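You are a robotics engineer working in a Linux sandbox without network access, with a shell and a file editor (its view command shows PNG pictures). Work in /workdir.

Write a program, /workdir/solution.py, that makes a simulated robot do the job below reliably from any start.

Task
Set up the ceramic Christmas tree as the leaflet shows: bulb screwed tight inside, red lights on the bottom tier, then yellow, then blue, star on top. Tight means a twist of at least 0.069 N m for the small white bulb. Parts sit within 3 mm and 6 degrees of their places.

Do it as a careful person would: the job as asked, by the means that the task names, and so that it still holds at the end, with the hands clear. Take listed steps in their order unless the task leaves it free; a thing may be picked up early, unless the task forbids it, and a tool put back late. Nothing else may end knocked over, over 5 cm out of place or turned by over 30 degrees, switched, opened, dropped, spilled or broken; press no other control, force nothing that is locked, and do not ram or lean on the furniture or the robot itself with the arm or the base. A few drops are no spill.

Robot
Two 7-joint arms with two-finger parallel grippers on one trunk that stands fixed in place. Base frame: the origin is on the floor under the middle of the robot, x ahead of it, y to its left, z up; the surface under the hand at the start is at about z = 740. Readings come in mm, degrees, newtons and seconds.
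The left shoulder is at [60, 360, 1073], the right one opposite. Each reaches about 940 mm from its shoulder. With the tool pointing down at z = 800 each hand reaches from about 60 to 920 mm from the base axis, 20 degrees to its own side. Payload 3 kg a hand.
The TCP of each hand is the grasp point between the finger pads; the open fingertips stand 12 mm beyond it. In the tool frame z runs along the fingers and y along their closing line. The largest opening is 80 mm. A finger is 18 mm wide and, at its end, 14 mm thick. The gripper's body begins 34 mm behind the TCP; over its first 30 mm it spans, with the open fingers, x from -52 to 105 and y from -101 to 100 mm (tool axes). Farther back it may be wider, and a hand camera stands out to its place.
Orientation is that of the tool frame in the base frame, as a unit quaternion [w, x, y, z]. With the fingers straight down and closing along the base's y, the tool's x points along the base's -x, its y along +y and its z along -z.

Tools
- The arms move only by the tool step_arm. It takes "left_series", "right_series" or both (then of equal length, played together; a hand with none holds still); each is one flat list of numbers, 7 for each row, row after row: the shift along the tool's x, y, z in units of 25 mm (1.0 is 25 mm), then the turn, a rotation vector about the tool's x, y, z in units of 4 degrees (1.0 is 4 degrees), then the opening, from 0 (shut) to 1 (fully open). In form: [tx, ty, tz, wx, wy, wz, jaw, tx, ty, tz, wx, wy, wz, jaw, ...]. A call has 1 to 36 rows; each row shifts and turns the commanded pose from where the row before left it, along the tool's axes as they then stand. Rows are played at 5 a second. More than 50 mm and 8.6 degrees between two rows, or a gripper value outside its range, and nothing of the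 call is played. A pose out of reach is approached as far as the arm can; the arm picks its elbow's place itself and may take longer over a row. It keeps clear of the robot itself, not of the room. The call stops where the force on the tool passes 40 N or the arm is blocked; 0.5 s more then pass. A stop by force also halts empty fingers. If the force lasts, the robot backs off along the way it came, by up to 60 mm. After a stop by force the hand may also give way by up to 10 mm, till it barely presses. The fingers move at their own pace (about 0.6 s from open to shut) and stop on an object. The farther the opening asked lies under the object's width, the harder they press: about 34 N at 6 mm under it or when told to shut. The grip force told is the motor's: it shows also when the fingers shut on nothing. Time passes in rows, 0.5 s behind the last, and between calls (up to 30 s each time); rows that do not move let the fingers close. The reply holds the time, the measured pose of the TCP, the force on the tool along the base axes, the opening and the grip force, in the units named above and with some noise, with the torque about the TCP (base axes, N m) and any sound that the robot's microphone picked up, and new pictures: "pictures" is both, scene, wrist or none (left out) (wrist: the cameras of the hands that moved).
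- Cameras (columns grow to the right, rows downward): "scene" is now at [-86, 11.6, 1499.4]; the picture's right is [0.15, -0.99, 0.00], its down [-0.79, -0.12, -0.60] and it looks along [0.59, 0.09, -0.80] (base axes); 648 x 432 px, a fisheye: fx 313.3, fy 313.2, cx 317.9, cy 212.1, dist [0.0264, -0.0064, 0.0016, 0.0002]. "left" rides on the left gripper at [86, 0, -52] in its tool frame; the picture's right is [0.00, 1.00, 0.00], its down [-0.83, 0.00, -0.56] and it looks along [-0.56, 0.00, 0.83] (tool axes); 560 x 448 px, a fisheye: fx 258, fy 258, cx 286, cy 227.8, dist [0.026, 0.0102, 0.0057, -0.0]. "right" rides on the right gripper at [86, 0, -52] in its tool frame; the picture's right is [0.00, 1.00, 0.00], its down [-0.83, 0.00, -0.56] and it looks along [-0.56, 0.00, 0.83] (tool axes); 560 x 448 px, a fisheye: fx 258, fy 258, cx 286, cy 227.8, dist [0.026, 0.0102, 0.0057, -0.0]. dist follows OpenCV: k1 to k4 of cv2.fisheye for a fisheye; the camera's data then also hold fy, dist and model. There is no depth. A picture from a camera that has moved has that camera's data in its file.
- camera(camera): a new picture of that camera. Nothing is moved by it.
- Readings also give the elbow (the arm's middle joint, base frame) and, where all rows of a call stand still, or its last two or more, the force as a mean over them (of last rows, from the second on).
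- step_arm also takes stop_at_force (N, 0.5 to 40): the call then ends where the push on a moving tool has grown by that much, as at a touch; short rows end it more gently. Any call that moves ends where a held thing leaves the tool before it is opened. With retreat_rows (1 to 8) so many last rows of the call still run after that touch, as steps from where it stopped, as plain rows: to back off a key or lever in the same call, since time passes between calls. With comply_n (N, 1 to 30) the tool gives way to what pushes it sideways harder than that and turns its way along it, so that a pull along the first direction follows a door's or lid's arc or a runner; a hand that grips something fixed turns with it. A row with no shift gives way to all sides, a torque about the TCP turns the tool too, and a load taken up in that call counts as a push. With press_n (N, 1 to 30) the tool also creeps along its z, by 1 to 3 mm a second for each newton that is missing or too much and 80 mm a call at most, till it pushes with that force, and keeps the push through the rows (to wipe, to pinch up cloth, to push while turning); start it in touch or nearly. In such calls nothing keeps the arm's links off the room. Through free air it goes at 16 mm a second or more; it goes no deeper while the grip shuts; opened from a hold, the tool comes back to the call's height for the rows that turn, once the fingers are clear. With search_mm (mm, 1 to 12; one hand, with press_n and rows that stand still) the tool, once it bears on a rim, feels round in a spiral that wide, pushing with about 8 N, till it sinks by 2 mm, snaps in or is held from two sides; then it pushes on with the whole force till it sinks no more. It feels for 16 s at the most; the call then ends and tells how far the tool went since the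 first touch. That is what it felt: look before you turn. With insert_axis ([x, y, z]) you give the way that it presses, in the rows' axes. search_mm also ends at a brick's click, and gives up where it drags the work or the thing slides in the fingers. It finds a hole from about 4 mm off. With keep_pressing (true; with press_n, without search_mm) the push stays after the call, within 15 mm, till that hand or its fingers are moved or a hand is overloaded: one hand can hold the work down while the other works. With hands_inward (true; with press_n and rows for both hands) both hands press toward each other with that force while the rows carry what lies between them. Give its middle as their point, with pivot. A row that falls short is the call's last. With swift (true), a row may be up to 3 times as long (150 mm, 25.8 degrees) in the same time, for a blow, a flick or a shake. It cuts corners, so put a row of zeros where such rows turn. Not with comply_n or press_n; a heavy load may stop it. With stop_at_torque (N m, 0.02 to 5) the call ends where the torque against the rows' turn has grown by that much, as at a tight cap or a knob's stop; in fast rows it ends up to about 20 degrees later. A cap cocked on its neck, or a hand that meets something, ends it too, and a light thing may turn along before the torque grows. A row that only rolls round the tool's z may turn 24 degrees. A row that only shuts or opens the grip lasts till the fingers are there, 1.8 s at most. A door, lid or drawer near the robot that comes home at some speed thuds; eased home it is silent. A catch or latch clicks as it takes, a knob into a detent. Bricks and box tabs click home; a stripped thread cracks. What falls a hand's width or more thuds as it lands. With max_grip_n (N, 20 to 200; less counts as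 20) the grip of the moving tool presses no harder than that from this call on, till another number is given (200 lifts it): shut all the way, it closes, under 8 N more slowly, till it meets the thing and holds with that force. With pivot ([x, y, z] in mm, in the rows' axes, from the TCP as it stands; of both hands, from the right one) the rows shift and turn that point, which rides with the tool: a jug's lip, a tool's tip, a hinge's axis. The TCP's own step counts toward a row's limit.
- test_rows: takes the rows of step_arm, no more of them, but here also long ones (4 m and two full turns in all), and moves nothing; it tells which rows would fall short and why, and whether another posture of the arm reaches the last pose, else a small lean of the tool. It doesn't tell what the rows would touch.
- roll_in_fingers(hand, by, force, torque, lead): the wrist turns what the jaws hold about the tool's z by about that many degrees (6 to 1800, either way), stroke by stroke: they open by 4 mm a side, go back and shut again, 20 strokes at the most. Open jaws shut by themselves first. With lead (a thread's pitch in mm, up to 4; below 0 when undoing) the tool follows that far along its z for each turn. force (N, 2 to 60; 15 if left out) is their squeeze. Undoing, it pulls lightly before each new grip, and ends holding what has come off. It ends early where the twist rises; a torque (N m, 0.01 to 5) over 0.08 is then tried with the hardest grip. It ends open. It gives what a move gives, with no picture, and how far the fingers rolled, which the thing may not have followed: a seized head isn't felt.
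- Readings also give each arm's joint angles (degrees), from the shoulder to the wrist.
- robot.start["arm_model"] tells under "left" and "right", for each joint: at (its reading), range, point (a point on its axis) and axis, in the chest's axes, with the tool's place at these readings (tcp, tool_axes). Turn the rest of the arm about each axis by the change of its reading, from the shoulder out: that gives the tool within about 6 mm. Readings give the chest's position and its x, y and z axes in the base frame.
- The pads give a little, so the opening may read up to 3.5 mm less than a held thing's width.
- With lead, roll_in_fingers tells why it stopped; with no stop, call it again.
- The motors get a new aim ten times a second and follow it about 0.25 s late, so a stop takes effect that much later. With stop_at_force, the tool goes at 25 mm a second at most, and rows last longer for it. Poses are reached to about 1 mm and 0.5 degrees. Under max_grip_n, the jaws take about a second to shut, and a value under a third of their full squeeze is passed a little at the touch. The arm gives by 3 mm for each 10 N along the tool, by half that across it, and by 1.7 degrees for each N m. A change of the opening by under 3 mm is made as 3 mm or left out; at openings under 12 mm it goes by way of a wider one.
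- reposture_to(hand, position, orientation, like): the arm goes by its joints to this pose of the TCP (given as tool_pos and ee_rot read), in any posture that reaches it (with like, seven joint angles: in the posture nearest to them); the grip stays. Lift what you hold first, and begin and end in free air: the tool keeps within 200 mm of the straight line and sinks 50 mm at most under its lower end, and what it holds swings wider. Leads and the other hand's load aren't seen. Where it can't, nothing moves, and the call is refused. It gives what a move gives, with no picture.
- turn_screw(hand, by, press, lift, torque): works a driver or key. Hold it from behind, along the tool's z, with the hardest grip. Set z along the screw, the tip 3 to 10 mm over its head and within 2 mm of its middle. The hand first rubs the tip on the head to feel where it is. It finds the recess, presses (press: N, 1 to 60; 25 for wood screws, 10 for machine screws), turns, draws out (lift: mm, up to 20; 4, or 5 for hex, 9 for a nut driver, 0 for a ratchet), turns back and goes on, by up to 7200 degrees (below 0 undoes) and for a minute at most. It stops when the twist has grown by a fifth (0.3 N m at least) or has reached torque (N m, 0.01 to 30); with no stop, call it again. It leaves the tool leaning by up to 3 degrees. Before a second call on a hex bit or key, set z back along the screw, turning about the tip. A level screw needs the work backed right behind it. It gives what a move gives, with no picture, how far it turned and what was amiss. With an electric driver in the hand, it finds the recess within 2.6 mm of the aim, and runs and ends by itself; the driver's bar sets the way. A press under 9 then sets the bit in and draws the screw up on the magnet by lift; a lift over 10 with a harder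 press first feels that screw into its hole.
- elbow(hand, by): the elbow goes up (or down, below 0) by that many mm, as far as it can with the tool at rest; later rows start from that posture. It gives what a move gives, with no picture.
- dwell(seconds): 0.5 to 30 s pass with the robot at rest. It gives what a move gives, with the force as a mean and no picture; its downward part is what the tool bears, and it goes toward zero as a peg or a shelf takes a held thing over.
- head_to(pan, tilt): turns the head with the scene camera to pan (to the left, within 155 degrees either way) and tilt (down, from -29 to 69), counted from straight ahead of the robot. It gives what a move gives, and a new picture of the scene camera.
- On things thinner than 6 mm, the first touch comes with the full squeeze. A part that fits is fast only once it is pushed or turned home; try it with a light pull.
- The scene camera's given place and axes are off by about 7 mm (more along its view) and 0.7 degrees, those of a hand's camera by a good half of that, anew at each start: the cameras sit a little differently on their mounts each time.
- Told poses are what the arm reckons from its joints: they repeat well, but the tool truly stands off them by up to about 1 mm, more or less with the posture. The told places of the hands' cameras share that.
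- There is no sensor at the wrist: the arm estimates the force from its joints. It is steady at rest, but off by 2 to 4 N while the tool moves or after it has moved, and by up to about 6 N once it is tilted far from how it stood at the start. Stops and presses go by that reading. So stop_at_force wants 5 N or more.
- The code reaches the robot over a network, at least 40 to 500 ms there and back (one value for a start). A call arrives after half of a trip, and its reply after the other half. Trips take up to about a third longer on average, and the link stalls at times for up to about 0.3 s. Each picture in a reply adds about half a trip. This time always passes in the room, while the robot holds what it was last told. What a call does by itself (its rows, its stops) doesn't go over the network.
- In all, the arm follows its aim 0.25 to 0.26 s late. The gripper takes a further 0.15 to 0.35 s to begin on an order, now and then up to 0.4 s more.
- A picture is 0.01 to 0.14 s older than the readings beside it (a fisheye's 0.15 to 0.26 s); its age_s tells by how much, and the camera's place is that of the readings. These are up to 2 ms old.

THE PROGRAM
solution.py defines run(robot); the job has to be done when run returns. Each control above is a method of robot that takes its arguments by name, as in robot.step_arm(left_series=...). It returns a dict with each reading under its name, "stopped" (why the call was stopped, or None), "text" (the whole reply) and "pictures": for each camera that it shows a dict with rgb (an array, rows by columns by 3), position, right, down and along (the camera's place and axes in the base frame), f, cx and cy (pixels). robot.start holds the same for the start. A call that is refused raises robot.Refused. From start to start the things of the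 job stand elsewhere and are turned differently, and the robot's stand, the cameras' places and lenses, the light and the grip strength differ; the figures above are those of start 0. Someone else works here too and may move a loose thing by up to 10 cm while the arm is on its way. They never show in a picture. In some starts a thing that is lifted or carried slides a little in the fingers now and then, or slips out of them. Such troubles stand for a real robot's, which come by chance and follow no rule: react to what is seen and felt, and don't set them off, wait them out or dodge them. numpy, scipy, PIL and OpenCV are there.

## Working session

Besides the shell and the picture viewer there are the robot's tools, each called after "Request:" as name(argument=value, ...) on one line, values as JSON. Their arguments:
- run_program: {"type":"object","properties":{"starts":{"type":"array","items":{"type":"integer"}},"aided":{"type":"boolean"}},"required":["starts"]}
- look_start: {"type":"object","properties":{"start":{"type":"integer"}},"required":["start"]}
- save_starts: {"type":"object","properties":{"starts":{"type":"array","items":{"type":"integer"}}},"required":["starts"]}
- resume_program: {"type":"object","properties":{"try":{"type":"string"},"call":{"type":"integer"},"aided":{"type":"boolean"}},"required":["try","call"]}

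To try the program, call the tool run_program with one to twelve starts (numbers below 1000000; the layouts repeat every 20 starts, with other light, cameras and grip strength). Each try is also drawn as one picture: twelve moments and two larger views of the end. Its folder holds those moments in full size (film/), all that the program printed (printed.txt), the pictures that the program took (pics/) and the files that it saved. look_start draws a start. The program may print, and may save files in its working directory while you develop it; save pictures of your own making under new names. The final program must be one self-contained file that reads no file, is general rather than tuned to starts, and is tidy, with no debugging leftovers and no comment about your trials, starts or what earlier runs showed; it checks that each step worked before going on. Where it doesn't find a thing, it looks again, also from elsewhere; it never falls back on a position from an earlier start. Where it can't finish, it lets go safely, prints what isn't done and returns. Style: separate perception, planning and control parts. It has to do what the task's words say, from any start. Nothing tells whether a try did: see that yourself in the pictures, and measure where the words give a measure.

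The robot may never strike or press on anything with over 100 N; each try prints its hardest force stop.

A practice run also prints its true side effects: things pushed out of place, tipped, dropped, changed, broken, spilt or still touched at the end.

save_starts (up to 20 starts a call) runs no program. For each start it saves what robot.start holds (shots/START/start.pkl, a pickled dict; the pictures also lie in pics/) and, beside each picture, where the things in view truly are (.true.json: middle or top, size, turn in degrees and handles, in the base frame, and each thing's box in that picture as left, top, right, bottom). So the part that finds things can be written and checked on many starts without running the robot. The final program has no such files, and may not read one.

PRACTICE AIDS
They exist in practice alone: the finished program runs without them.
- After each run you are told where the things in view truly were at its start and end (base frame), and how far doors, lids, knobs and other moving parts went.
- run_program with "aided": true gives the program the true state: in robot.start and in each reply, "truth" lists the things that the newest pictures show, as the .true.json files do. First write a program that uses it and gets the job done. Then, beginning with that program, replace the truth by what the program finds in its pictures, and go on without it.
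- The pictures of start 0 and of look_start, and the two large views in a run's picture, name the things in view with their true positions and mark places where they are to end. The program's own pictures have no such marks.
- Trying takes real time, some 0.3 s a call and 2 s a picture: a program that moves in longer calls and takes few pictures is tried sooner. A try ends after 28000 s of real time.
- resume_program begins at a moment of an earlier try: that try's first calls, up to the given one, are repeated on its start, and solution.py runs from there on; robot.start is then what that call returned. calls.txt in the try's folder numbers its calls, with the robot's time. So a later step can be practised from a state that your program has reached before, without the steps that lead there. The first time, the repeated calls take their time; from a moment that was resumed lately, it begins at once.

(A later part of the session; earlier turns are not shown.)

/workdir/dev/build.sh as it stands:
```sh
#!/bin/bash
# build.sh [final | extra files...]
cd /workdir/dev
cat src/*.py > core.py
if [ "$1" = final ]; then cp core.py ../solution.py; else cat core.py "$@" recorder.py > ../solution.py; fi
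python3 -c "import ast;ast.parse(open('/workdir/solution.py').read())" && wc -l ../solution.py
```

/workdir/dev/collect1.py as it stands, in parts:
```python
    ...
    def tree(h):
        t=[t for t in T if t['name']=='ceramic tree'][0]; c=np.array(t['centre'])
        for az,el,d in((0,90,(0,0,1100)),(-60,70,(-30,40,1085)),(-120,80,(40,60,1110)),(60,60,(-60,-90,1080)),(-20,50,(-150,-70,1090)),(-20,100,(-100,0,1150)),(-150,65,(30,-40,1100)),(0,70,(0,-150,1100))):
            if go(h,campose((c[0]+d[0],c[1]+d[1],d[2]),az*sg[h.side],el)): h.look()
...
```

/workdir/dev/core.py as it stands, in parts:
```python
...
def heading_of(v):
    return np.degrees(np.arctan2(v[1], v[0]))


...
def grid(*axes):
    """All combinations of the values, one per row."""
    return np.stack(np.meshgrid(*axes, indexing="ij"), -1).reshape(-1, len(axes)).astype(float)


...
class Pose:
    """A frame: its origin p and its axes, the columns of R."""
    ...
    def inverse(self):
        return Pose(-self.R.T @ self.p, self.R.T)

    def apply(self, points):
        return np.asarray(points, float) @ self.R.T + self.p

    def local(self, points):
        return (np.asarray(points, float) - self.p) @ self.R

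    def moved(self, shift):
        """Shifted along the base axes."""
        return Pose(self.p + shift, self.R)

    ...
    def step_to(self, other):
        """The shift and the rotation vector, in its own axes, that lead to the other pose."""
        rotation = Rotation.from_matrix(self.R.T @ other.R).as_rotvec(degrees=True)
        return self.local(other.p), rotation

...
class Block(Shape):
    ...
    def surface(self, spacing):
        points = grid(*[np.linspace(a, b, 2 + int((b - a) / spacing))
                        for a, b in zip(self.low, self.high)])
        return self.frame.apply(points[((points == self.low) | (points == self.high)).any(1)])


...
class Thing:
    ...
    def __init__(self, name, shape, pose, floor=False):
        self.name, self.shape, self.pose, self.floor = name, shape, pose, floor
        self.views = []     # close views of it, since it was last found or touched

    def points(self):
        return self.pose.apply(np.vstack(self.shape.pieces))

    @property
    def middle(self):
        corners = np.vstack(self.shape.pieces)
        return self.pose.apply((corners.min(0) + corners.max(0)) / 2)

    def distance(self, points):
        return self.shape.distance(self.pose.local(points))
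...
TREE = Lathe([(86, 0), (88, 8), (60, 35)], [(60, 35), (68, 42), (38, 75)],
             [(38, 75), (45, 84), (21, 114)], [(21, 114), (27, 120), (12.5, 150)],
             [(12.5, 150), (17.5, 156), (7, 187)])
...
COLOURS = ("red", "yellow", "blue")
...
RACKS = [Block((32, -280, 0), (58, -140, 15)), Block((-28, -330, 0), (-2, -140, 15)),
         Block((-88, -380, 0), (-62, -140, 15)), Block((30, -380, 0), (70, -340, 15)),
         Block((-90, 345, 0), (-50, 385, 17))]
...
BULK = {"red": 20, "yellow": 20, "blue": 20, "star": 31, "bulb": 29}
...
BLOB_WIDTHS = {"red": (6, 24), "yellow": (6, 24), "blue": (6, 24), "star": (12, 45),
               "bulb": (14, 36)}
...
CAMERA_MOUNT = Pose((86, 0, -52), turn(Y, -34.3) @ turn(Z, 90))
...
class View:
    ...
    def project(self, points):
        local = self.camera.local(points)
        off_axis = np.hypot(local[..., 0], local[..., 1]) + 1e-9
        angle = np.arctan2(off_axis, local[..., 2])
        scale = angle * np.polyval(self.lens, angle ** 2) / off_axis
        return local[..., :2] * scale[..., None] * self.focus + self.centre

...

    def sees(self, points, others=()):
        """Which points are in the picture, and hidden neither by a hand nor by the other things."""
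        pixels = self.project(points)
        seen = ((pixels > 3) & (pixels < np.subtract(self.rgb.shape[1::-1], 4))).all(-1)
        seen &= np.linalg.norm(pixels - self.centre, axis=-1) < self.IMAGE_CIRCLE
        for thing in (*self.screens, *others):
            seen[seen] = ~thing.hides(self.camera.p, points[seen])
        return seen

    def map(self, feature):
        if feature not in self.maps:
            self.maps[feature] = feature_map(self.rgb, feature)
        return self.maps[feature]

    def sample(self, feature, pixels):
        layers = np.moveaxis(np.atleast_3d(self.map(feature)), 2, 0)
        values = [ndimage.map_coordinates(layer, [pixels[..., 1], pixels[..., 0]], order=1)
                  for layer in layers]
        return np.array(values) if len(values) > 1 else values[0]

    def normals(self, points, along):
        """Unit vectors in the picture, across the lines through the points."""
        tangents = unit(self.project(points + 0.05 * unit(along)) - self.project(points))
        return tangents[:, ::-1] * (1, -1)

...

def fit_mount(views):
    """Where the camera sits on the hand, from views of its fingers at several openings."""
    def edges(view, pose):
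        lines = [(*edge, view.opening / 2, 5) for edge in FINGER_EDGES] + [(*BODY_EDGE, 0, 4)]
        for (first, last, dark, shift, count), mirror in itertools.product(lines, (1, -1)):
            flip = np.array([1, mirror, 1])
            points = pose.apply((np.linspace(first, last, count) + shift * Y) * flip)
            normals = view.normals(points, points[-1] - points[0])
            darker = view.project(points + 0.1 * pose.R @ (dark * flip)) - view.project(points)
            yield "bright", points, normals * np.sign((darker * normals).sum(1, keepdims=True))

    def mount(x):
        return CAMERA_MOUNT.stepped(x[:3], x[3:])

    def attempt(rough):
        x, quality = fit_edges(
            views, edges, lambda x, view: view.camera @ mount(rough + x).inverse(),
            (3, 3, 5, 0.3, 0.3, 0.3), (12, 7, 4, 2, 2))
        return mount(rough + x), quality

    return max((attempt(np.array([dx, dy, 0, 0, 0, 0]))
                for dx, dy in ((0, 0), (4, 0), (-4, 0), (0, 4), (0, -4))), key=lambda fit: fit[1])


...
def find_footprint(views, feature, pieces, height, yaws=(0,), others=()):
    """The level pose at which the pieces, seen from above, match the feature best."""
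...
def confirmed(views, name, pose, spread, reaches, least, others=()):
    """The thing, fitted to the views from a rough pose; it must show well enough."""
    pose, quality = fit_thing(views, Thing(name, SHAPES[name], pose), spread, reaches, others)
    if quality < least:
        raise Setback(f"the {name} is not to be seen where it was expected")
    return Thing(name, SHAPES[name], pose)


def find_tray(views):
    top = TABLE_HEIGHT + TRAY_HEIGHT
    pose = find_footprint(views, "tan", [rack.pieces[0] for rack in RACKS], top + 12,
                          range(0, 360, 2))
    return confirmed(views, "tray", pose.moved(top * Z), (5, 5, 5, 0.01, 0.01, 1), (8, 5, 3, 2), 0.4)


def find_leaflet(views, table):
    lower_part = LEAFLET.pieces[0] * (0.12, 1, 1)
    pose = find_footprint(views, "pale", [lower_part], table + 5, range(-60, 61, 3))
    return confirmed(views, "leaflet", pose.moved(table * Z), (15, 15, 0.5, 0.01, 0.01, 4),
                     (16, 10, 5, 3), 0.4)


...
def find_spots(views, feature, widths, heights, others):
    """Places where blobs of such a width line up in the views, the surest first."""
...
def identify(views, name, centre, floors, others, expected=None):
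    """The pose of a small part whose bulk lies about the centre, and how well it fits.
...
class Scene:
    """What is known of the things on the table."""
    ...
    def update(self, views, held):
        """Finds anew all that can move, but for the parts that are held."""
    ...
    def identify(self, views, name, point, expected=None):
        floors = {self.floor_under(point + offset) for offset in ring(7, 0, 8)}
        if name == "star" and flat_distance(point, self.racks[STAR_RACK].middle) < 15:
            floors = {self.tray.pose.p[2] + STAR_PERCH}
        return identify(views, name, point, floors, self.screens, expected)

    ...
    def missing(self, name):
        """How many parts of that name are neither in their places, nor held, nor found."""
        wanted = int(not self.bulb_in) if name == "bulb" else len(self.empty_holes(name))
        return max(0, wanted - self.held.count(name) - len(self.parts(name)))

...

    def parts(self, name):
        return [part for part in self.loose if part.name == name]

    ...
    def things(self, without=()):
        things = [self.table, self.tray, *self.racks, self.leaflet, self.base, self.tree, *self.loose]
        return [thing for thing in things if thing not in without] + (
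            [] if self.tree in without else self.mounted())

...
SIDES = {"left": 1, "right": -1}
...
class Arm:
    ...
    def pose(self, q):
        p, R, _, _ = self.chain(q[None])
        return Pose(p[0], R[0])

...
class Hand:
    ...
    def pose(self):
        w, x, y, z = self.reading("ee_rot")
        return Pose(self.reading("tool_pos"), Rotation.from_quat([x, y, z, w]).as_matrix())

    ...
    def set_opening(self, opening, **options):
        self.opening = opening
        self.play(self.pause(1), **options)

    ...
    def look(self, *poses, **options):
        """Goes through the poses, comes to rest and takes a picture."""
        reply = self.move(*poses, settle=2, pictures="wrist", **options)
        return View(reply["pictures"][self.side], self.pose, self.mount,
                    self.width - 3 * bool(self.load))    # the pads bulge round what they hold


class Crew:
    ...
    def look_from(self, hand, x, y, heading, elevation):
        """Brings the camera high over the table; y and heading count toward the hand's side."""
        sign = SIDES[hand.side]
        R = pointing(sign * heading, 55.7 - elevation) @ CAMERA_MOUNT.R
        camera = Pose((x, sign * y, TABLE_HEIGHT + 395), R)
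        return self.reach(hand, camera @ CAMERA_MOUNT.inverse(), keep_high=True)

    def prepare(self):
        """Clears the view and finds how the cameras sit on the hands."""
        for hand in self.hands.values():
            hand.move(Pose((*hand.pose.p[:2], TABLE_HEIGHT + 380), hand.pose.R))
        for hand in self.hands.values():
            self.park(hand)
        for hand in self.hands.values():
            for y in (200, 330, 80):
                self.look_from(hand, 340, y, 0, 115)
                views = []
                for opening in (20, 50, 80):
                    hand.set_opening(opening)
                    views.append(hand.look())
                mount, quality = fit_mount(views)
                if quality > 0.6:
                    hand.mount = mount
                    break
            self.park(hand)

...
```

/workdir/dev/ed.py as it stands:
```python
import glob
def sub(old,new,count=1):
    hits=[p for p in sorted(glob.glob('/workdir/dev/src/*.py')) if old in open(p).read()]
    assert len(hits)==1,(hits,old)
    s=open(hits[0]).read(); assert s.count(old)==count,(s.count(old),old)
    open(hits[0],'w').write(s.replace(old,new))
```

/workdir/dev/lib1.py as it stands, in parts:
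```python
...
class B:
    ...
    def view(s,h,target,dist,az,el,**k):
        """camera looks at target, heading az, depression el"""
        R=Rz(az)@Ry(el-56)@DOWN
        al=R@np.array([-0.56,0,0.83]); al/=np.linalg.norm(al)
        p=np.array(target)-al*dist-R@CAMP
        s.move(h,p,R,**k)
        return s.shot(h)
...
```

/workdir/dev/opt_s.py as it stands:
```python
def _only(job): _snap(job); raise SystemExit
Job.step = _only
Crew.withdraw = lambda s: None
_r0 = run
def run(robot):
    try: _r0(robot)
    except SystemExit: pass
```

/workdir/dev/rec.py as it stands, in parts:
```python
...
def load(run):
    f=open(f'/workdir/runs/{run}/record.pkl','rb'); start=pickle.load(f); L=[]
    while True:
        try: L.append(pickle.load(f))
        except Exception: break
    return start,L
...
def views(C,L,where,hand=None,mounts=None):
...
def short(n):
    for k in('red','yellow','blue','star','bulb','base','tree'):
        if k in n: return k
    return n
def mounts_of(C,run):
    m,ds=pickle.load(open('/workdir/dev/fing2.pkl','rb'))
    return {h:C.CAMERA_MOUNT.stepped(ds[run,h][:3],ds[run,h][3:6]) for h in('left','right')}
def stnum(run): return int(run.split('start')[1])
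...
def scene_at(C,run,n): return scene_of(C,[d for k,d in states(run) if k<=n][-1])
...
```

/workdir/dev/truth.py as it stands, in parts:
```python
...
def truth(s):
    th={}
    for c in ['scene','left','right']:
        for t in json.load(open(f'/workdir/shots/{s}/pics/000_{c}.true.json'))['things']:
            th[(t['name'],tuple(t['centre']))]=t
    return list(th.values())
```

```bash
cd /workdir/dev; head -5 ../runs/027_start35/log.txt; for s in 24 25 27 28 29 39; do grep -E "mount|tray" ../runs/027_start$s/log.txt | cut -c1-130; done
cat > t_c.py <<'E'
from shp0 import *
run='027_start35'; st,L=load(run)
ms={}
for h in SIDES:
    W=views(C,L,'prepare',h); ms[h],q=fit_mount(W[-3:]); print(h,len(W),np.r_[CAMERA_MOUNT.step_to(ms[h])].round(2),q)
pickle.dump({h:(m.p,m.R) for h,m in ms.items()},open('m35.pkl','wb'))
V=views(C,L[:50],'survey',None,ms); print(len(V))
tray=find_tray(V); table=tray.pose.p[2]-9; leaf=find_leaflet(V,table); print(tray.pose.p,leaf.pose.p)
r=find_footprint(V,'green',TREE.pieces[:1],table+35,others=[leaf]); print(r.p)
r2=confirmed(V,'tree',r.moved((table+20)*Z),(15,15,20,.01,.01,.01),(20,14,9,5),0.2); print(r2.pose.p)
I=[np.vstack([v.rgb[::-1,::-1],np.uint8(255*v.map('green'))[::-1,::-1,None].repeat(3,2)]) for v in V[:3]]
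cv2.imwrite('a.png',np.hstack(I)[...,::-1])
E
python3 t_c.py
```

```text
  11    17 mount (-3.17,3.06,8.28,-0.90,0.13,-0.03) q0.25
  18    26 mount (-3.11,2.91,7.75,-1.12,-0.09,-0.37) q0.22
  25    37 mount (-4.25,0.74,13.09,0.39,0.92,-0.29) q0.64
  34    51 mount (2.27,5.33,-3.19,-0.31,0.23,-0.09) q0.99
  35    54 SURVEY
  11    17 mount (-3.50,3.43,-6.71,0.29,-0.19,0.24) q0.95
  19    30 mount (-3.07,0.33,-2.24,-0.37,0.39,0.31) q0.99
  44    73    tray (637.4,4.8,749.4) tree (666.2,293.3,749.2) base (617.1,4.9,749.6) loose 14 filled 0
  13    22 mount (0.12,2.25,-5.41,0.10,0.79,0.17) q0.85
  21    35 mount (1.91,-0.65,-5.44,0.18,0.36,-0.07) q0.99
  46    76    tray (638.7,130.1,749.4) tree (691.5,350.2,749.7) base (544.3,119.5,749.4) loose 14 filled 0
  11    18 mount (3.27,4.09,1.22,0.17,0.32,-0.09) q0.89
  19    32 mount (1.49,-0.27,-0.46,0.29,-0.22,0.06) q0.97
  44    73    tray (568.6,96.9,750.0) tree (566.2,359.2,750.1) base (516.4,121.3,749.9) loose 14 filled 0
  11    15 mount (-1.54,0.13,-1.77,0.05,0.18,0.10) q0.95
  19    28 mount (0.01,-0.07,2.68,0.31,-0.21,0.14) q0.99
  80   170    tray (588.1,38.9,749.6) tree (583.3,237.5,749.6) base (625.7,65.2,749.5) loose 14 filled 0
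  12    17 mount (-1.17,-1.00,-1.29,0.09,-0.02,-0.11) q0.78
  20    30 mount (-1.55,-0.65,-1.89,-0.42,0.11,-0.46) q1.00
  45    70    tray (636.8,165.7,749.4) tree (665.4,366.3,750.9) base (723.5,128.0,748.6) loose 14 filled 0
  12    18 mount (-2.34,-0.09,-1.48,0.24,0.08,0.46) q0.90
  20    31 mount (-3.40,-3.93,1.64,0.16,-0.13,0.04) q0.99
  45    69    tray (601.4,80.7,748.8) tree (641.6,301.6,750.1) base (510.1,28.1,746.7) loose 14 filled 0
left 9 [-4.25  0.74 13.09  0.39  0.92 -0.29] 0.6421568627450981
right 3 [ 2.27  5.33 -3.19 -0.31  0.23 -0.09] 0.9852941176470589
5
[589.91749075  99.93872639 747.96357867] [771.60998285  59.39202942 738.47656512]
[628. 300.   0.]
[628.90092837 309.21178481 745.56446929]
```

View /workdir/dev/a.png

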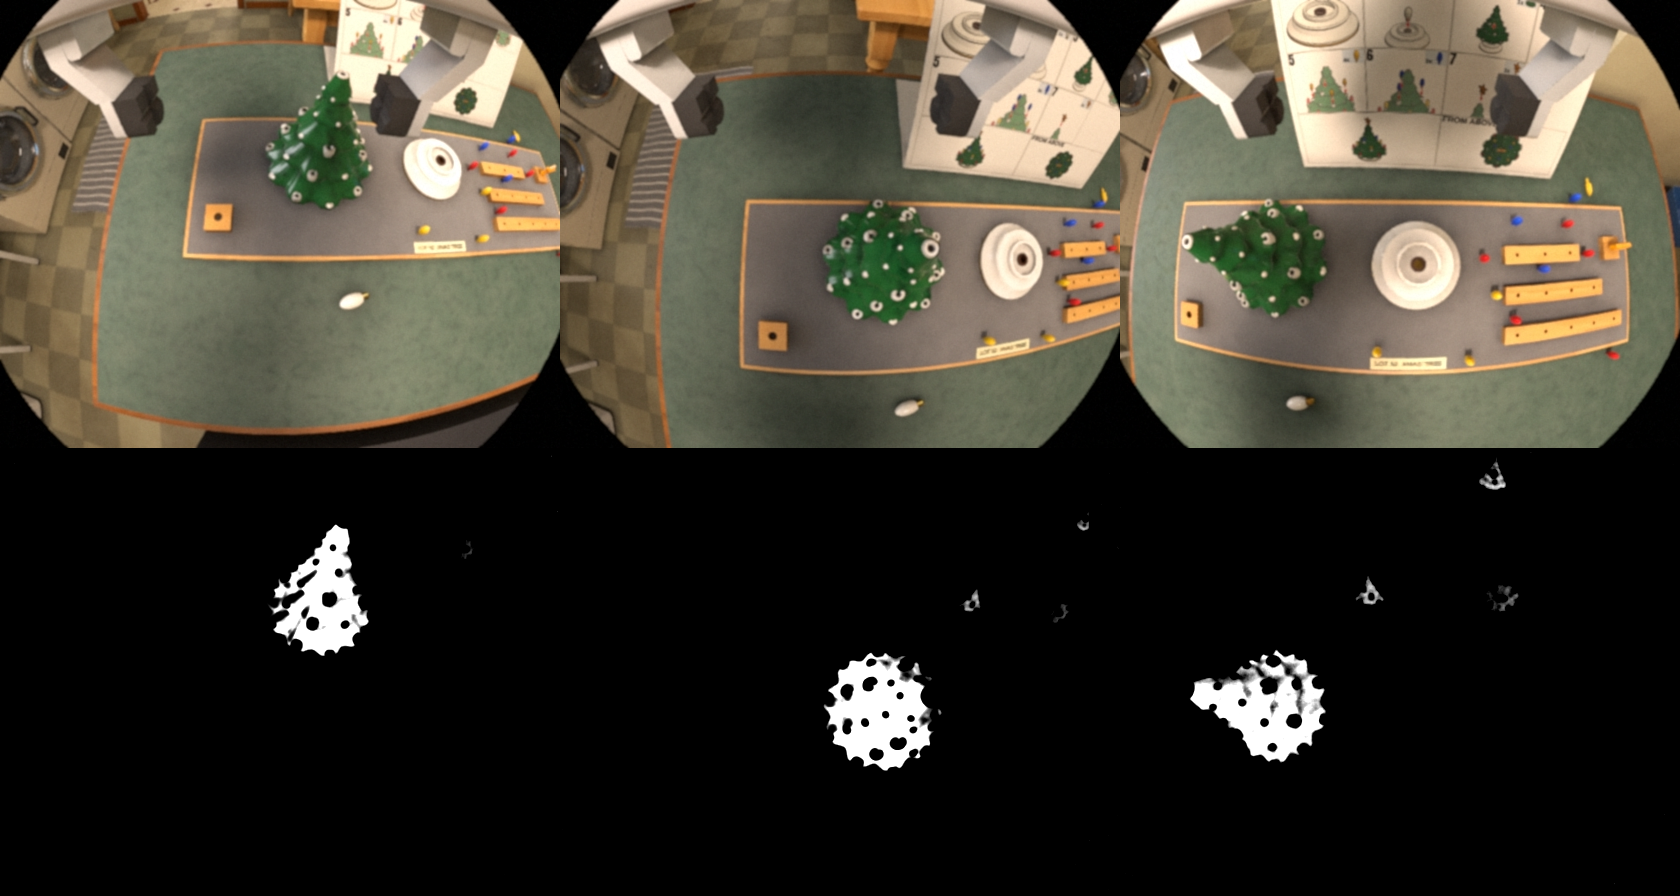

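```bash
cd /workdir/dev; cat t_mount.py | head -30; cat > t_c.py <<'E'
from shp0 import *
import core
run='027_start35'; st,L=load(run)
W=views(C,L,'prepare','left')
src=open('core.py').read(); a=src.index('def fit_mount'); b=src.index('    return max((attempt(np.array')
exec(src[a:b].replace('def fit_mount','def parts')+'    return edges,attempt\n',core.__dict__)
best=(None,0)
for k in (0,3,6):
    edges,attempt=core.parts(W[k:k+3]); t0=time.time()
    R=[(attempt(np.array([dx,dy,dz,0,0,0])),(dx,dy,dz)) for dx in(-6,0,6) for dy in(-5,0,5) for dz in(-10,0,10,18)]
    R.sort(key=lambda r:-r[0][1]); print(time.time()-t0)
    for (m,q),s in R[:4]: print(k,s,np.r_[CAMERA_MOUNT.step_to(m)].round(2),round(q,2))
    if R[0][0][1]>best[1]: best=R[0][0]
I=[]
for v in W[0:3]+W[6:9]:
    im=cv2.resize(v.rgb,None,fx=1.5,fy=1.5); v.camera=v.tool@best[0]
    for _,p,n in edges(v,v.tool):
        for u in (v.project(p)+.5)*1.5-.5: cv2.circle(im,tuple(np.int32(np.round(u))),1,(255,0,255),-1)
    I.append(im[::-1,::-1][:300])
cv2.imwrite('a.png',np.vstack([np.hstack([I[k],I[k+3]]) for k in range(3)])[...,::-1])
E
python3 t_c.py
```

```text
from rec import *; import core as C,time
m,ds=pickle.load(open('fing2.pkl','rb')); cal=pickle.load(open('cal2.pkl','rb'))
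E=[];E2=[]
for run in RUNS:
    st,L=load(run)
    for h in('left','right'):
        t=time.time(); M,q=C.fit_mount(views(C,L,'calib',h)); d=np.r_[C.CAMERA_MOUNT.step_to(M)]
        E.append(d-ds[run,h][:6]); E2.append(d-cal[run,h][0]); print(run[-2:],h[0],'%.2f'%q,E[-1].round(2),'%.1fs'%(time.time()-t))
print(np.mean(E,0).round(2),np.std(E,0).round(2)); print('left vs BA',np.mean(E2[::2],0).round(2),np.std(E2[::2],0).round(2))
4.216306209564209
0 (6, -5, 10) [-3.66 -0.04 14.42 -0.32  0.35 -0.25] 0.83
0 (0, -5, 10) [-3.67 -0.   14.4  -0.29  0.36 -0.25] 0.83
0 (0, -5, 18) [-3.67 -0.01 14.4  -0.3   0.36 -0.25] 0.83
0 (-6, -5, 0) [-3.26  0.2  14.09 -0.11  0.09 -0.18] 0.82
4.360002040863037
3 (-6, -5, 10) [-3.8  -0.04 14.33 -0.3   0.41 -0.26] 0.76
3 (-6, -5, 18) [-3.8  -0.05 14.33 -0.3   0.41 -0.26] 0.76
3 (-6, 0, 10) [-3.8  -0.02 14.32 -0.29  0.41 -0.26] 0.76
3 (-6, 0, 18) [-3.8  -0.03 14.32 -0.29  0.42 -0.26] 0.76
4.526865482330322
6 (-6, -5, 10) [-3.71 -0.11 14.5  -0.39  0.39 -0.26] 0.88
6 (-6, -5, 18) [-3.71 -0.11 14.51 -0.39  0.39 -0.26] 0.88
6 (-6, 0, 10) [-3.71 -0.1  14.5  -0.38  0.39 -0.26] 0.88
6 (-6, 0, 18) [-3.72 -0.1  14.5  -0.38  0.39 -0.26] 0.88
```

View /workdir/dev/a.png

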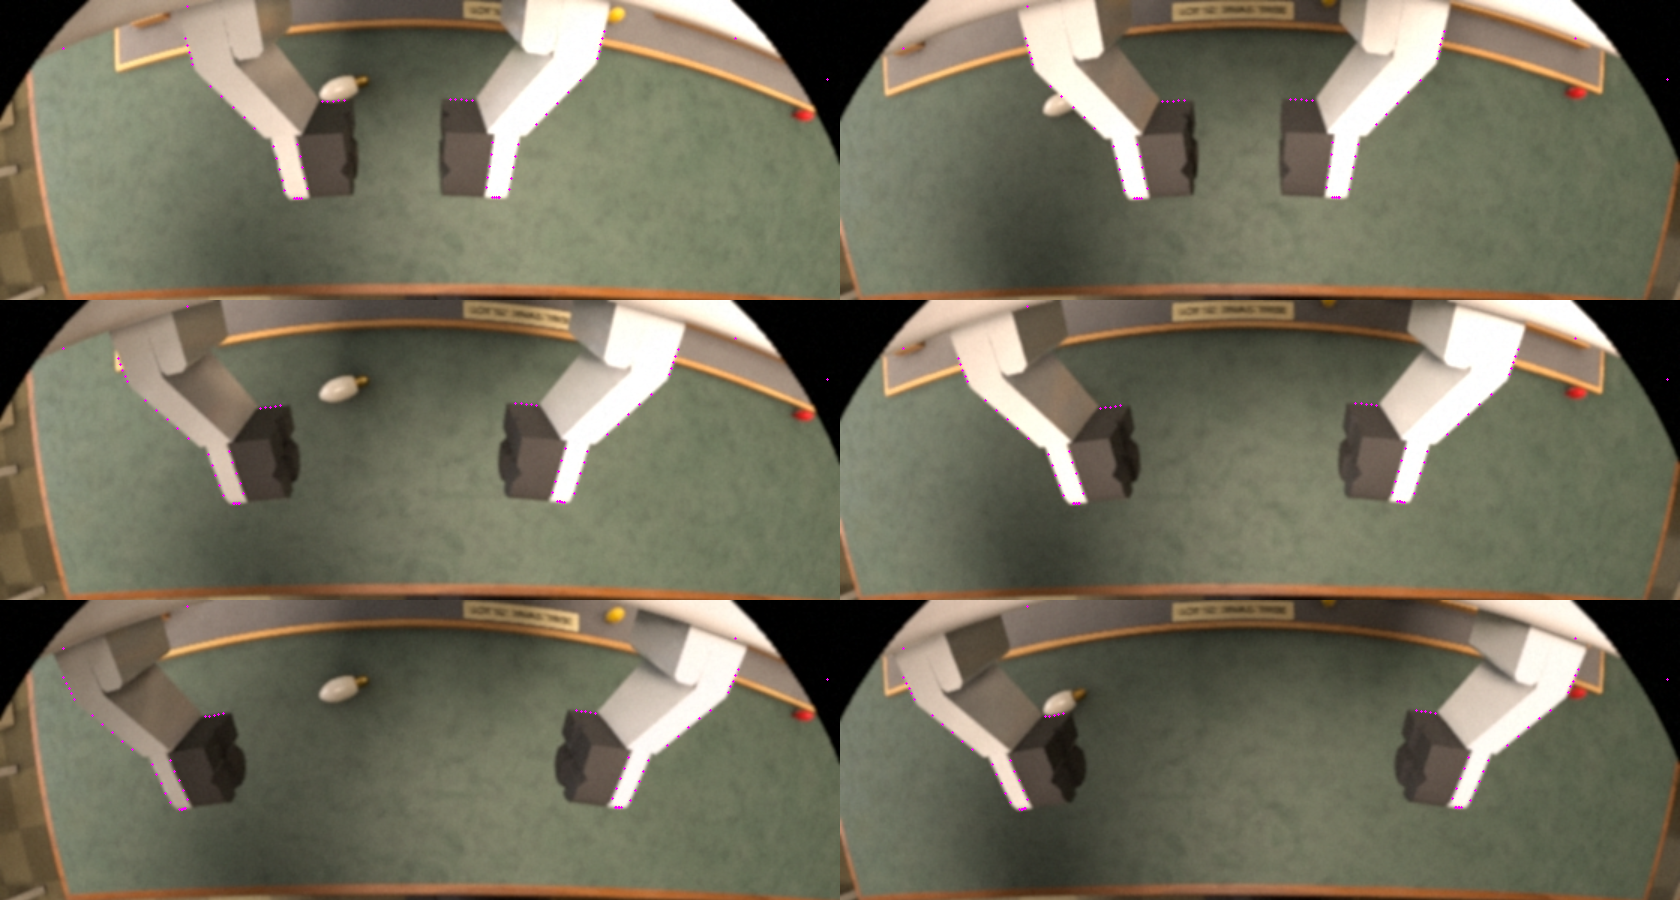

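```bash
cd /workdir/dev; cat > e6.py <<'E'
from ed import sub
sub('''            yield "bright", points, normals * np.sign((darker * normals).sum(1, keepdims=True))
''','''            normals *= np.sign((darker * normals).sum(1, keepdims=True))
            framed = view.frames(points)
            yield "bright", points[framed], normals[framed]
''')
sub('''    return max((attempt(np.array([dx, dy, 0, 0, 0, 0]))
                for dx, dy in ((0, 0), (4, 0), (-4, 0), (0, 4), (0, -4))), key=lambda fit: fit[1])
''','''    fits = map(attempt, grid((-6, 0, 6), (-6, 0, 6), (-10, 0, 10), [0], [0], [0]))
    best = max(fits, key=lambda fit: fit[1])[0]
    return attempt(np.r_[CAMERA_MOUNT.local(best.p), 0, 0, 0])
''')
sub('''    def sees(self, points, others=()):
        """Which points are in the picture, and hidden neither by a hand nor by the other things."""
        pixels = self.project(points)
        seen = ((pixels > 3) & (pixels < np.subtract(self.rgb.shape[1::-1], 4))).all(-1)
        seen &= np.linalg.norm(pixels - self.centre, axis=-1) < self.IMAGE_CIRCLE
''','''    def frames(self, points):
        """Which points are in the picture."""
        pixels = self.project(points)
        return (((pixels > 3) & (pixels < np.subtract(self.rgb.shape[1::-1], 4))).all(-1)
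                & (np.linalg.norm(pixels - self.centre, axis=-1) < self.IMAGE_CIRCLE))

    def sees(self, points, others=()):
        """Which points are in the picture, and hidden neither by a hand nor by the other things."""
        seen = self.frames(points)
''')
sub('''            for y in (200, 330, 80):
                self.look_from(hand, 340, y, 0, 115)
                views = []
                for opening in (20, 50, 80):
                    hand.set_opening(opening)
                    views.append(hand.look())
                mount, quality = fit_mount(views)
                if quality > 0.6:
                    hand.mount = mount
                    break
''','''            views = []
            for y in (200, 330, 80):
                self.look_from(hand, 340, y, 0, 115)
                for opening in (20, 50, 80):
                    hand.set_opening(opening)
                    views.append(hand.look())
                mount, quality = fit_mount(views)
                if quality > 0.8:
                    break
            hand.mount = mount
''')
E
python3 e6.py; ./build.sh devlog.py opt_s.py
cat > t_mount2.py <<'E'
from shp0 import *
import glob
for run in sys.argv[1:]:
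    st,L=load(run); ms={}; s=run[-2:]
    for h in SIDES:
        W=views(C,L[:60],'prepare',h) or views(C,L,'calib',h); t0=time.time(); ms[h],q=fit_mount(W[:3]); s+=' %s %.2f %.1fs'%(np.r_[CAMERA_MOUNT.step_to(ms[h])].round(2),q,time.time()-t0)
    pickle.dump({h:(m.p,m.R) for h,m in ms.items()},open(f'm_{run}.pkl','wb')); print(s,flush=True)
E
python3 t_mount2.py 027_start{24,25,27,28,29,35,39} 026_start{22,38} 019_start20
```

```text
2241 ../solution.py
24 [-3.51  3.44 -6.71  0.29 -0.18  0.24] 0.95 3.4s [-3.07  0.36 -2.26 -0.35  0.39  0.3 ] 0.98 3.4s
25 [ 0.08  2.25 -5.41  0.1   0.81  0.17] 0.85 3.4s [ 1.92 -0.64 -5.44  0.18  0.36 -0.07] 0.99 3.3s
27 [ 3.28  4.12  1.21  0.19  0.32 -0.08] 0.90 3.5s [ 1.45 -0.22 -0.5   0.32 -0.19  0.06] 0.98 3.7s
28 [-1.57  0.12 -1.76  0.04  0.2   0.09] 0.94 3.7s [-0.03 -0.04  2.65  0.33 -0.18  0.14] 0.99 3.6s
29 [-1.23 -1.01 -1.28  0.08  0.02 -0.11] 0.79 3.6s [-1.56 -0.61 -1.93 -0.4   0.11 -0.46] 0.99 3.5s
35 [-3.62  0.08 14.32 -0.23  0.32 -0.25] 0.92 3.6s [ 2.29  5.34 -3.19 -0.3   0.22 -0.08] 0.99 3.7s
39 [-2.39 -0.12 -1.46  0.23  0.11  0.46] 0.91 3.6s [-3.49 -3.87  1.58  0.2  -0.08  0.03] 0.99 3.6s
22 [-3.01 -2.01  0.29  0.08  0.3  -0.3 ] 0.77 3.6s [ 0.12  4.83  4.75  0.08  0.02 -0.3 ] 0.99 3.5s
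38 [ 5.44 -3.2   5.87 -0.05  0.41 -0.07] 0.93 3.6s [ 1.67 -1.02  6.46  0.26  0.18  0.1 ] 0.99 3.6s
20 [-1.09 -0.49 -5.18 -0.05  0.02  0.47] 0.96 3.5s [-1.64 -1.37 -5.01  0.03 -0.22 -0.11] 0.99 3.6s
```

```bash
cd /workdir/dev; cat > t_scene2.py <<'E'
from shp0 import *
def mounts(run): return {h:Pose(*m) for h,m in pickle.load(open(f'm_{run}.pkl','rb')).items()}
if __name__=='__main__':
  for run in sys.argv[1:]:
    st,L=load(run); T=truth(stnum(run)%20); V=views(C,L[:70],'survey',None,mounts(run))[:8]; t0=time.time()
    S=Scene(V); S.update(V,[]); s=run[-2:]+' n=%d %s'%(len(S.loose),S.filled)+str({n:S.missing(n) for n in BULK if S.missing(n)})
    for p in S.loose:
        t=min([t for t in T if short(t['name'])==p.name],key=lambda t:np.linalg.norm(p.middle-t['centre'])); e=np.linalg.norm(p.middle-t['centre'])
        if e>8: s+=' FALSE %s %s'%(p.name,p.middle.round())
        elif t['tilt']>20 or p.pose.tilt>10 or e>4: s+=' (%s e%.0f t%.0f/%d h%.0f y%d)'%(p.name[:3],e,p.pose.tilt,t['tilt'],heading_of(p.pose.axis),t['yaw'])
    for t in T:
        if short(t['name']) in BULK and not any(np.linalg.norm(p.middle-t['centre'])<8 for p in S.loose): s+=' MISSED %s %s'%(t['name'],t['centre'])
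    l=S.tray.pose.inverse()@S.leaflet.pose
    print(s,'tree',S.tree.pose.p.round(1),'leaf',l.p.round(),heading_of(l.R[:,0]).round(),'%.0fs'%(time.time()-t0),flush=True)
    pickle.dump(dict(leaf=S.leaflet.pose,tray=S.tray.pose,loose=[(p.name,p.pose) for p in S.loose]),open('scene_%d.pkl'%(stnum(run)%20),'wb'))
E
python3 t_scene2.py 027_start{24,25,27,28} > o1.txt 2>&1 & python3 t_scene2.py 027_start{29,35,39} 026_start38; wait; cat o1.txt; cat synth.py
```

```text
29 n=14 set(){} (bul e2 t89/88 h-155 y-63) (red e1 t90/90 h2 y92) tree [665.4 366.4 751. ] leaf [182. -55.  -9.] 2.0 22s
35 n=14 set(){} (sta e6 t0/0 h-135 y-90) (bul e2 t89/88 h107 y17) (red e4 t0/0 h133 y8) (yel e4 t0/0 h-64 y-101) (yel e5 t0/0 h160 y146) (yel e3 t91/90 h4 y-90) (blu e5 t0/0 h-124 y121) tree [632.2 303.9 749.8] leaf [183. -36.  -9.] -2.0 18s
39 n=14 set(){} (bul e1 t89/90 h61 y-163) tree [641.7 301.8 750.2] leaf [167. -24.  -9.] 0.0 20s
38 n=14 set(){} (sta e4 t0/0 h-130 y-90) (bul e2 t90/90 h170 y-98) (red e1 t89/90 h163 y-106) tree [566.  288.5 750.2] leaf [173. -26.  -9.] -2.0 20s
24 n=14 set(){} (bul e1 t90/90 h31 y163) tree [666.2 293.3 749.1] leaf [187.  46.  -9.] 0.0 19s
25 n=14 set(){} (sta e4 t0/0 h-93 y-90) (bul e2 t90/90 h-82 y8) (yel e4 t0/0 h-127 y-171) (yel e5 t90/90 h-145 y-55) tree [691.5 350.3 749.8] leaf [176.   3.  -9.] 2.0 19s
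27 n=14 set(){} (bul e2 t90/90 h93 y-132) tree [566.1 359.2 750.1] leaf [212.   6.  -9.] -4.0 19s
28 n=13 set(){'yellow': 1} (bul e2 t90/90 h107 y-162) MISSED yellow peg light [432.0, 92.0, 746.0] tree [583.6 237.4 749.9] leaf [163.  29.  -9.] 4.0 18s
from rec import *; import core as C,time,os
from core import *
ST=pickle.load(open('/workdir/shots/0/start.pkl','rb'))
ARMS={s:Arm(ST,s) for s in SIDES}
HEAD={(1,'red'):-9,(2,'red'):178,(3,'red'):-15,(10,'yellow'):172,(11,'blue'):-13,(12,'yellow'):-153,(13,'red'):0,(14,'blue'):179,(17,'red'):26,(17,'blue'):18,
      (0,'bulb'):-133,(1,'bulb'):-3,(2,'bulb'):-46,(3,'bulb'):-166,(6,'bulb'):-35,(10,'bulb'):56,(11,'bulb'):-142,(12,'bulb'):100,(13,'bulb'):135,(14,'bulb'):44,(16,'bulb'):85,(17,'bulb'):-98}
def scene(s,rng=None):
    rng=rng or np.random.default_rng(s)
    T=truth(s); g=lambda n:[t for t in T if short(t['name'])==n]; star=g('star')[0]
    S=Scene.__new__(Scene)
    tt=Pose((*star['centre'][:2],752),turn(Z,star['yaw']+90))@Pose((-50,360,-3))
    S.tray=Thing('tray',TRAY,tt,True); S.table=Thing('table',TABLE,tt.stepped(-9*Z),True); S.racks=[Thing('rack',r,tt) for r in RACKS]
    S.leaflet=Thing('leaflet',LEAFLET,tt.stepped((172,150 if s==18 else 0,-9))); S.bulb_in=False; S.filled=set()
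    b=g('base')[0]; S.base=Thing('base',BASE,Pose((*b['centre'][:2],749))); t=g('tree')[0]; S.tree=Thing('tree',TREE,Pose((*t['centre'][:2],749),turn(Z,t['yaw'])))
    S.loose=[]; S.held=[]
    if os.path.exists('scene_%d.pkl'%s): S.leaflet.pose=pickle.load(open('scene_%d.pkl'%s,'rb'))['leaf']
    for t in T:
        n=short(t['name'])
        if n in('base','tree'): continue
        c=np.array(t['centre']); L={'bulb':47,'star':56}.get(n,34)
        if t['tilt']<20: R=turn(Z,t['yaw']); c[2]=t['foot_top_z'][0]+L/2
        else:
            R=turn(Z,HEAD.get((s,n),t['yaw']-90 if n=='bulb' else t['yaw']+rng.choice([-90,90])))@turn(Y,t['tilt']); fl=S.floor_under(c); r=10.5 if n=='bulb' else 5.8
            if t['tilt']<95: c[2]=(749 if c[2]-r>744.5 else 740)+r
        S.loose.append(Thing(n,SHAPES[n],Pose(c-L/2*R[:,2],R)))
    return S
```

```bash
cd /workdir/dev; cat > t_c.py <<'E'
from t_scene2 import *
run='027_start28'; st,L=load(run); V=views(C,L[:70],'survey',None,mounts(run))[:8]
I=[]
for v in V:
    p=np.array([432,92,746.]); c=v.project(p); half=50*258/np.linalg.norm(v.camera.p-p); out=200; k=out/2/half
    A=np.array([[k,0,out/2-k*c[0]],[0,k,out/2-k*c[1]]]); im=cv2.warpAffine(v.rgb,A,(out,out),flags=cv2.INTER_CUBIC)
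    g=cv2.warpAffine(np.uint8(255*v.map('gold')),A,(out,out))[...,None].repeat(3,2); I.append(np.vstack([im[::-1,::-1],g[::-1,::-1]]))
    print(v.sees(p[None]),v.sample('colour',c[None]).ravel().round(2))
cv2.imwrite('a.png',np.hstack(I)[...,::-1])
S=scene_at(C,run,80); large=[S.leaflet,S.tree,S.base]
for s in find_spots(V,'gold',BLOB_WIDTHS['yellow'],S.height+np.arange(3,250,2),large):
    P,q=S.identify(V,'yellow',s); print(s.round(),P.p.round(),round(P.tilt),round(q,2))
E
python3 t_c.py
```

```text
[ True] [5.43 5.33 4.51]
[ True] [5.34 5.16 4.14]
[ True] [5.42 5.24 4.21]
[ True] [5.46 5.29 4.04]
[ True] [5.44 5.31 4.5 ]
[ True] [5.39 5.25 4.47]
[ True] [5.54 5.48 4.89]
[ True] [5.54 5.47 4.76]
[564. -45. 768.] [565. -46. 749.] 0 0.69
[ 554. -325.  768.] [ 555. -325.  750.] 0 0.73
[ 637. -321.  773.] [ 637. -322.  753.] 0 0.74
[ 590. -352.  767.] [ 591. -351.  750.] 0 0.73
[426.  88. 744.] [409.  90. 745.] 90 0.44
```

View /workdir/dev/a.png

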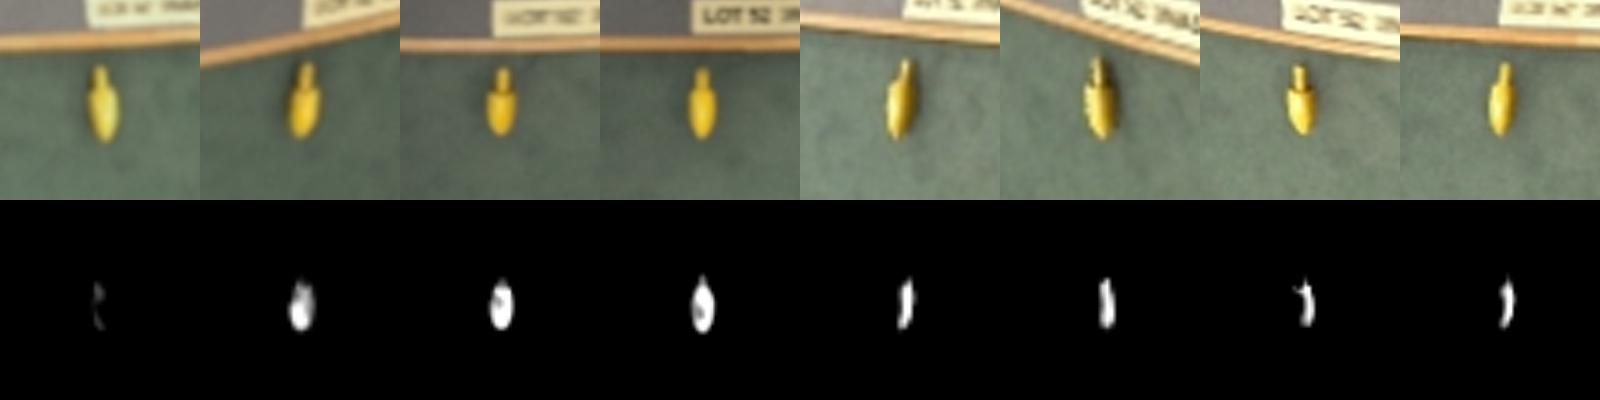

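```bash
cd /workdir/dev; cat > t_col.py <<'E'
from t_scene2 import *
import os
ALL=RUNS+['027_start%d'%s for s in(24,25,27,28,29,35,39)]+['026_start38']
def surv(run):
    st,L=load(run); ms=mounts(run) if os.path.exists(f'm_{run}.pkl') else mounts_of(C,run)
    V=views(C,L[:70] if run>'02' else L,'survey',None,ms); return V[:8] if run>'02' else V
if __name__=='__main__':
  out={}
  for run in ALL:
    V=surv(run); d=pickle.load(open('scene_%d.pkl'%(stnum(run)%20),'rb'))
    for v in V:
        col=v.map('colour'); 
        def add(k,pts):
            pts=pts[v.sees(pts)]
            if len(pts): out.setdefault((k,run[-2:],v.side),[]).append(v.sample('colour',v.project(pts)).T)
        for n,p in d['loose']:
            if np.linalg.norm(p.p-v.camera.p)<480:
                if n in COLOURS: add(n,p.apply([(0,0,z) for z in(17,20,23)]))
                if n=='star': add(n,p.apply([(0,0,z) for z in(30,35,40)]))
        for r in RACKS:
            pts=r.surface(6); pts=pts[pts[:,2]>3]; pts=d['tray'].apply(pts); pts=pts[np.linalg.norm(pts-v.camera.p,axis=1)<480]
            ok=np.ones(len(pts),bool)
            for n,p in d['loose']: ok&=np.linalg.norm(v.project(pts)-v.project(p.apply((0,0,24))),axis=1)>(25 if n=='star' else 16)
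            add('wood',pts[ok])
        add('felt',d['tray'].apply(grid(np.arange(-110,111,40),np.arange(-400,401,40),[0])))
  pickle.dump({k:np.vstack(v) for k,v in out.items()},open('col.pkl','wb'))
E
python3 t_col.py; cat > t_c.py <<'E'
import pickle,numpy as np,cv2
D=pickle.load(open('col.pkl','rb')); im=np.full((800,1600,3),255,np.uint8)
for j,wb in enumerate((0,1)):
  for kind,c in(('wood',(60,100,160)),('red',(0,0,255)),('star',(255,0,255)),('yellow',(0,190,0))):
    for (k,run,h),x in D.items():
        if k!=kind: continue
        f=np.median(D['felt',run,h],0); f=f-f[1]; x=x-wb*f
        if kind=='wood' and j==0: print(run,h[0],f.round(2),end=' ')
        for w,y in zip(x[:,0]-x[:,1],x[:,1]-x[:,2]): cv2.circle(im,(int(j*800+100+400*w),int(750-250*y)),1,c,-1)
  for w in np.arange(0,1.6,.25): cv2.line(im,(int(j*800+100+400*w),0),(int(j*800+100+400*w),800),(200,200,200))
  for y in np.arange(0,3,.25): cv2.line(im,(0,int(750-250*y)),(1600,int(750-250*y)),(200,200,200))
cv2.imwrite('a.png',im)
E
python3 t_c.py
```

```text
20 l [ 0.1   0.   -0.16] 20 r [ 0.13  0.   -0.17] 21 l [ 0.04  0.   -0.16] 21 r [ 0.07  0.   -0.16] 22 l [ 0.1   0.   -0.18] 22 r [ 0.11  0.   -0.15] 23 l [ 0.13  0.   -0.17] 23 r [ 0.11  0.   -0.11] 26 l [ 0.09  0.   -0.16] 26 r [ 0.11  0.   -0.16] 30 l [ 0.12  0.   -0.15] 30 r [ 0.13  0.   -0.15] 31 l [ 0.08  0.   -0.09] 31 r [ 0.09  0.   -0.09] 32 l [ 0.1   0.   -0.14] 32 r [ 0.11  0.   -0.15] 33 l [ 0.04  0.   -0.12] 33 r [ 0.08  0.   -0.13] 34 l [ 0.09  0.   -0.15] 34 r [ 0.13  0.   -0.12] 36 l [ 0.08  0.   -0.2 ] 36 r [ 0.12  0.   -0.14] 37 l [ 0.14  0.   -0.16] 37 r [ 0.12  0.   -0.14] 24 l [ 0.07  0.   -0.18] 24 r [ 0.1   0.   -0.11] 25 l [ 0.16  0.   -0.2 ] 25 r [ 0.13  0.   -0.16] 27 l [ 0.06  0.   -0.16] 27 r [ 0.11  0.   -0.14] 28 l [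 0.03  0.   -0.11] 28 r [ 0.06  0.   -0.12] 29 l [ 0.09  0.   -0.16] 29 r [ 0.1   0.   -0.14] 35 l [ 0.15  0.   -0.17] 35 r [ 0.08  0.   -0.14] 39 l [ 0.12  0.   -0.19] 39 r [ 0.08  0.   -0.13] 38 l [ 0.1   0.   -0.15] 38 r [ 0.1   0.   -0.14] 
```

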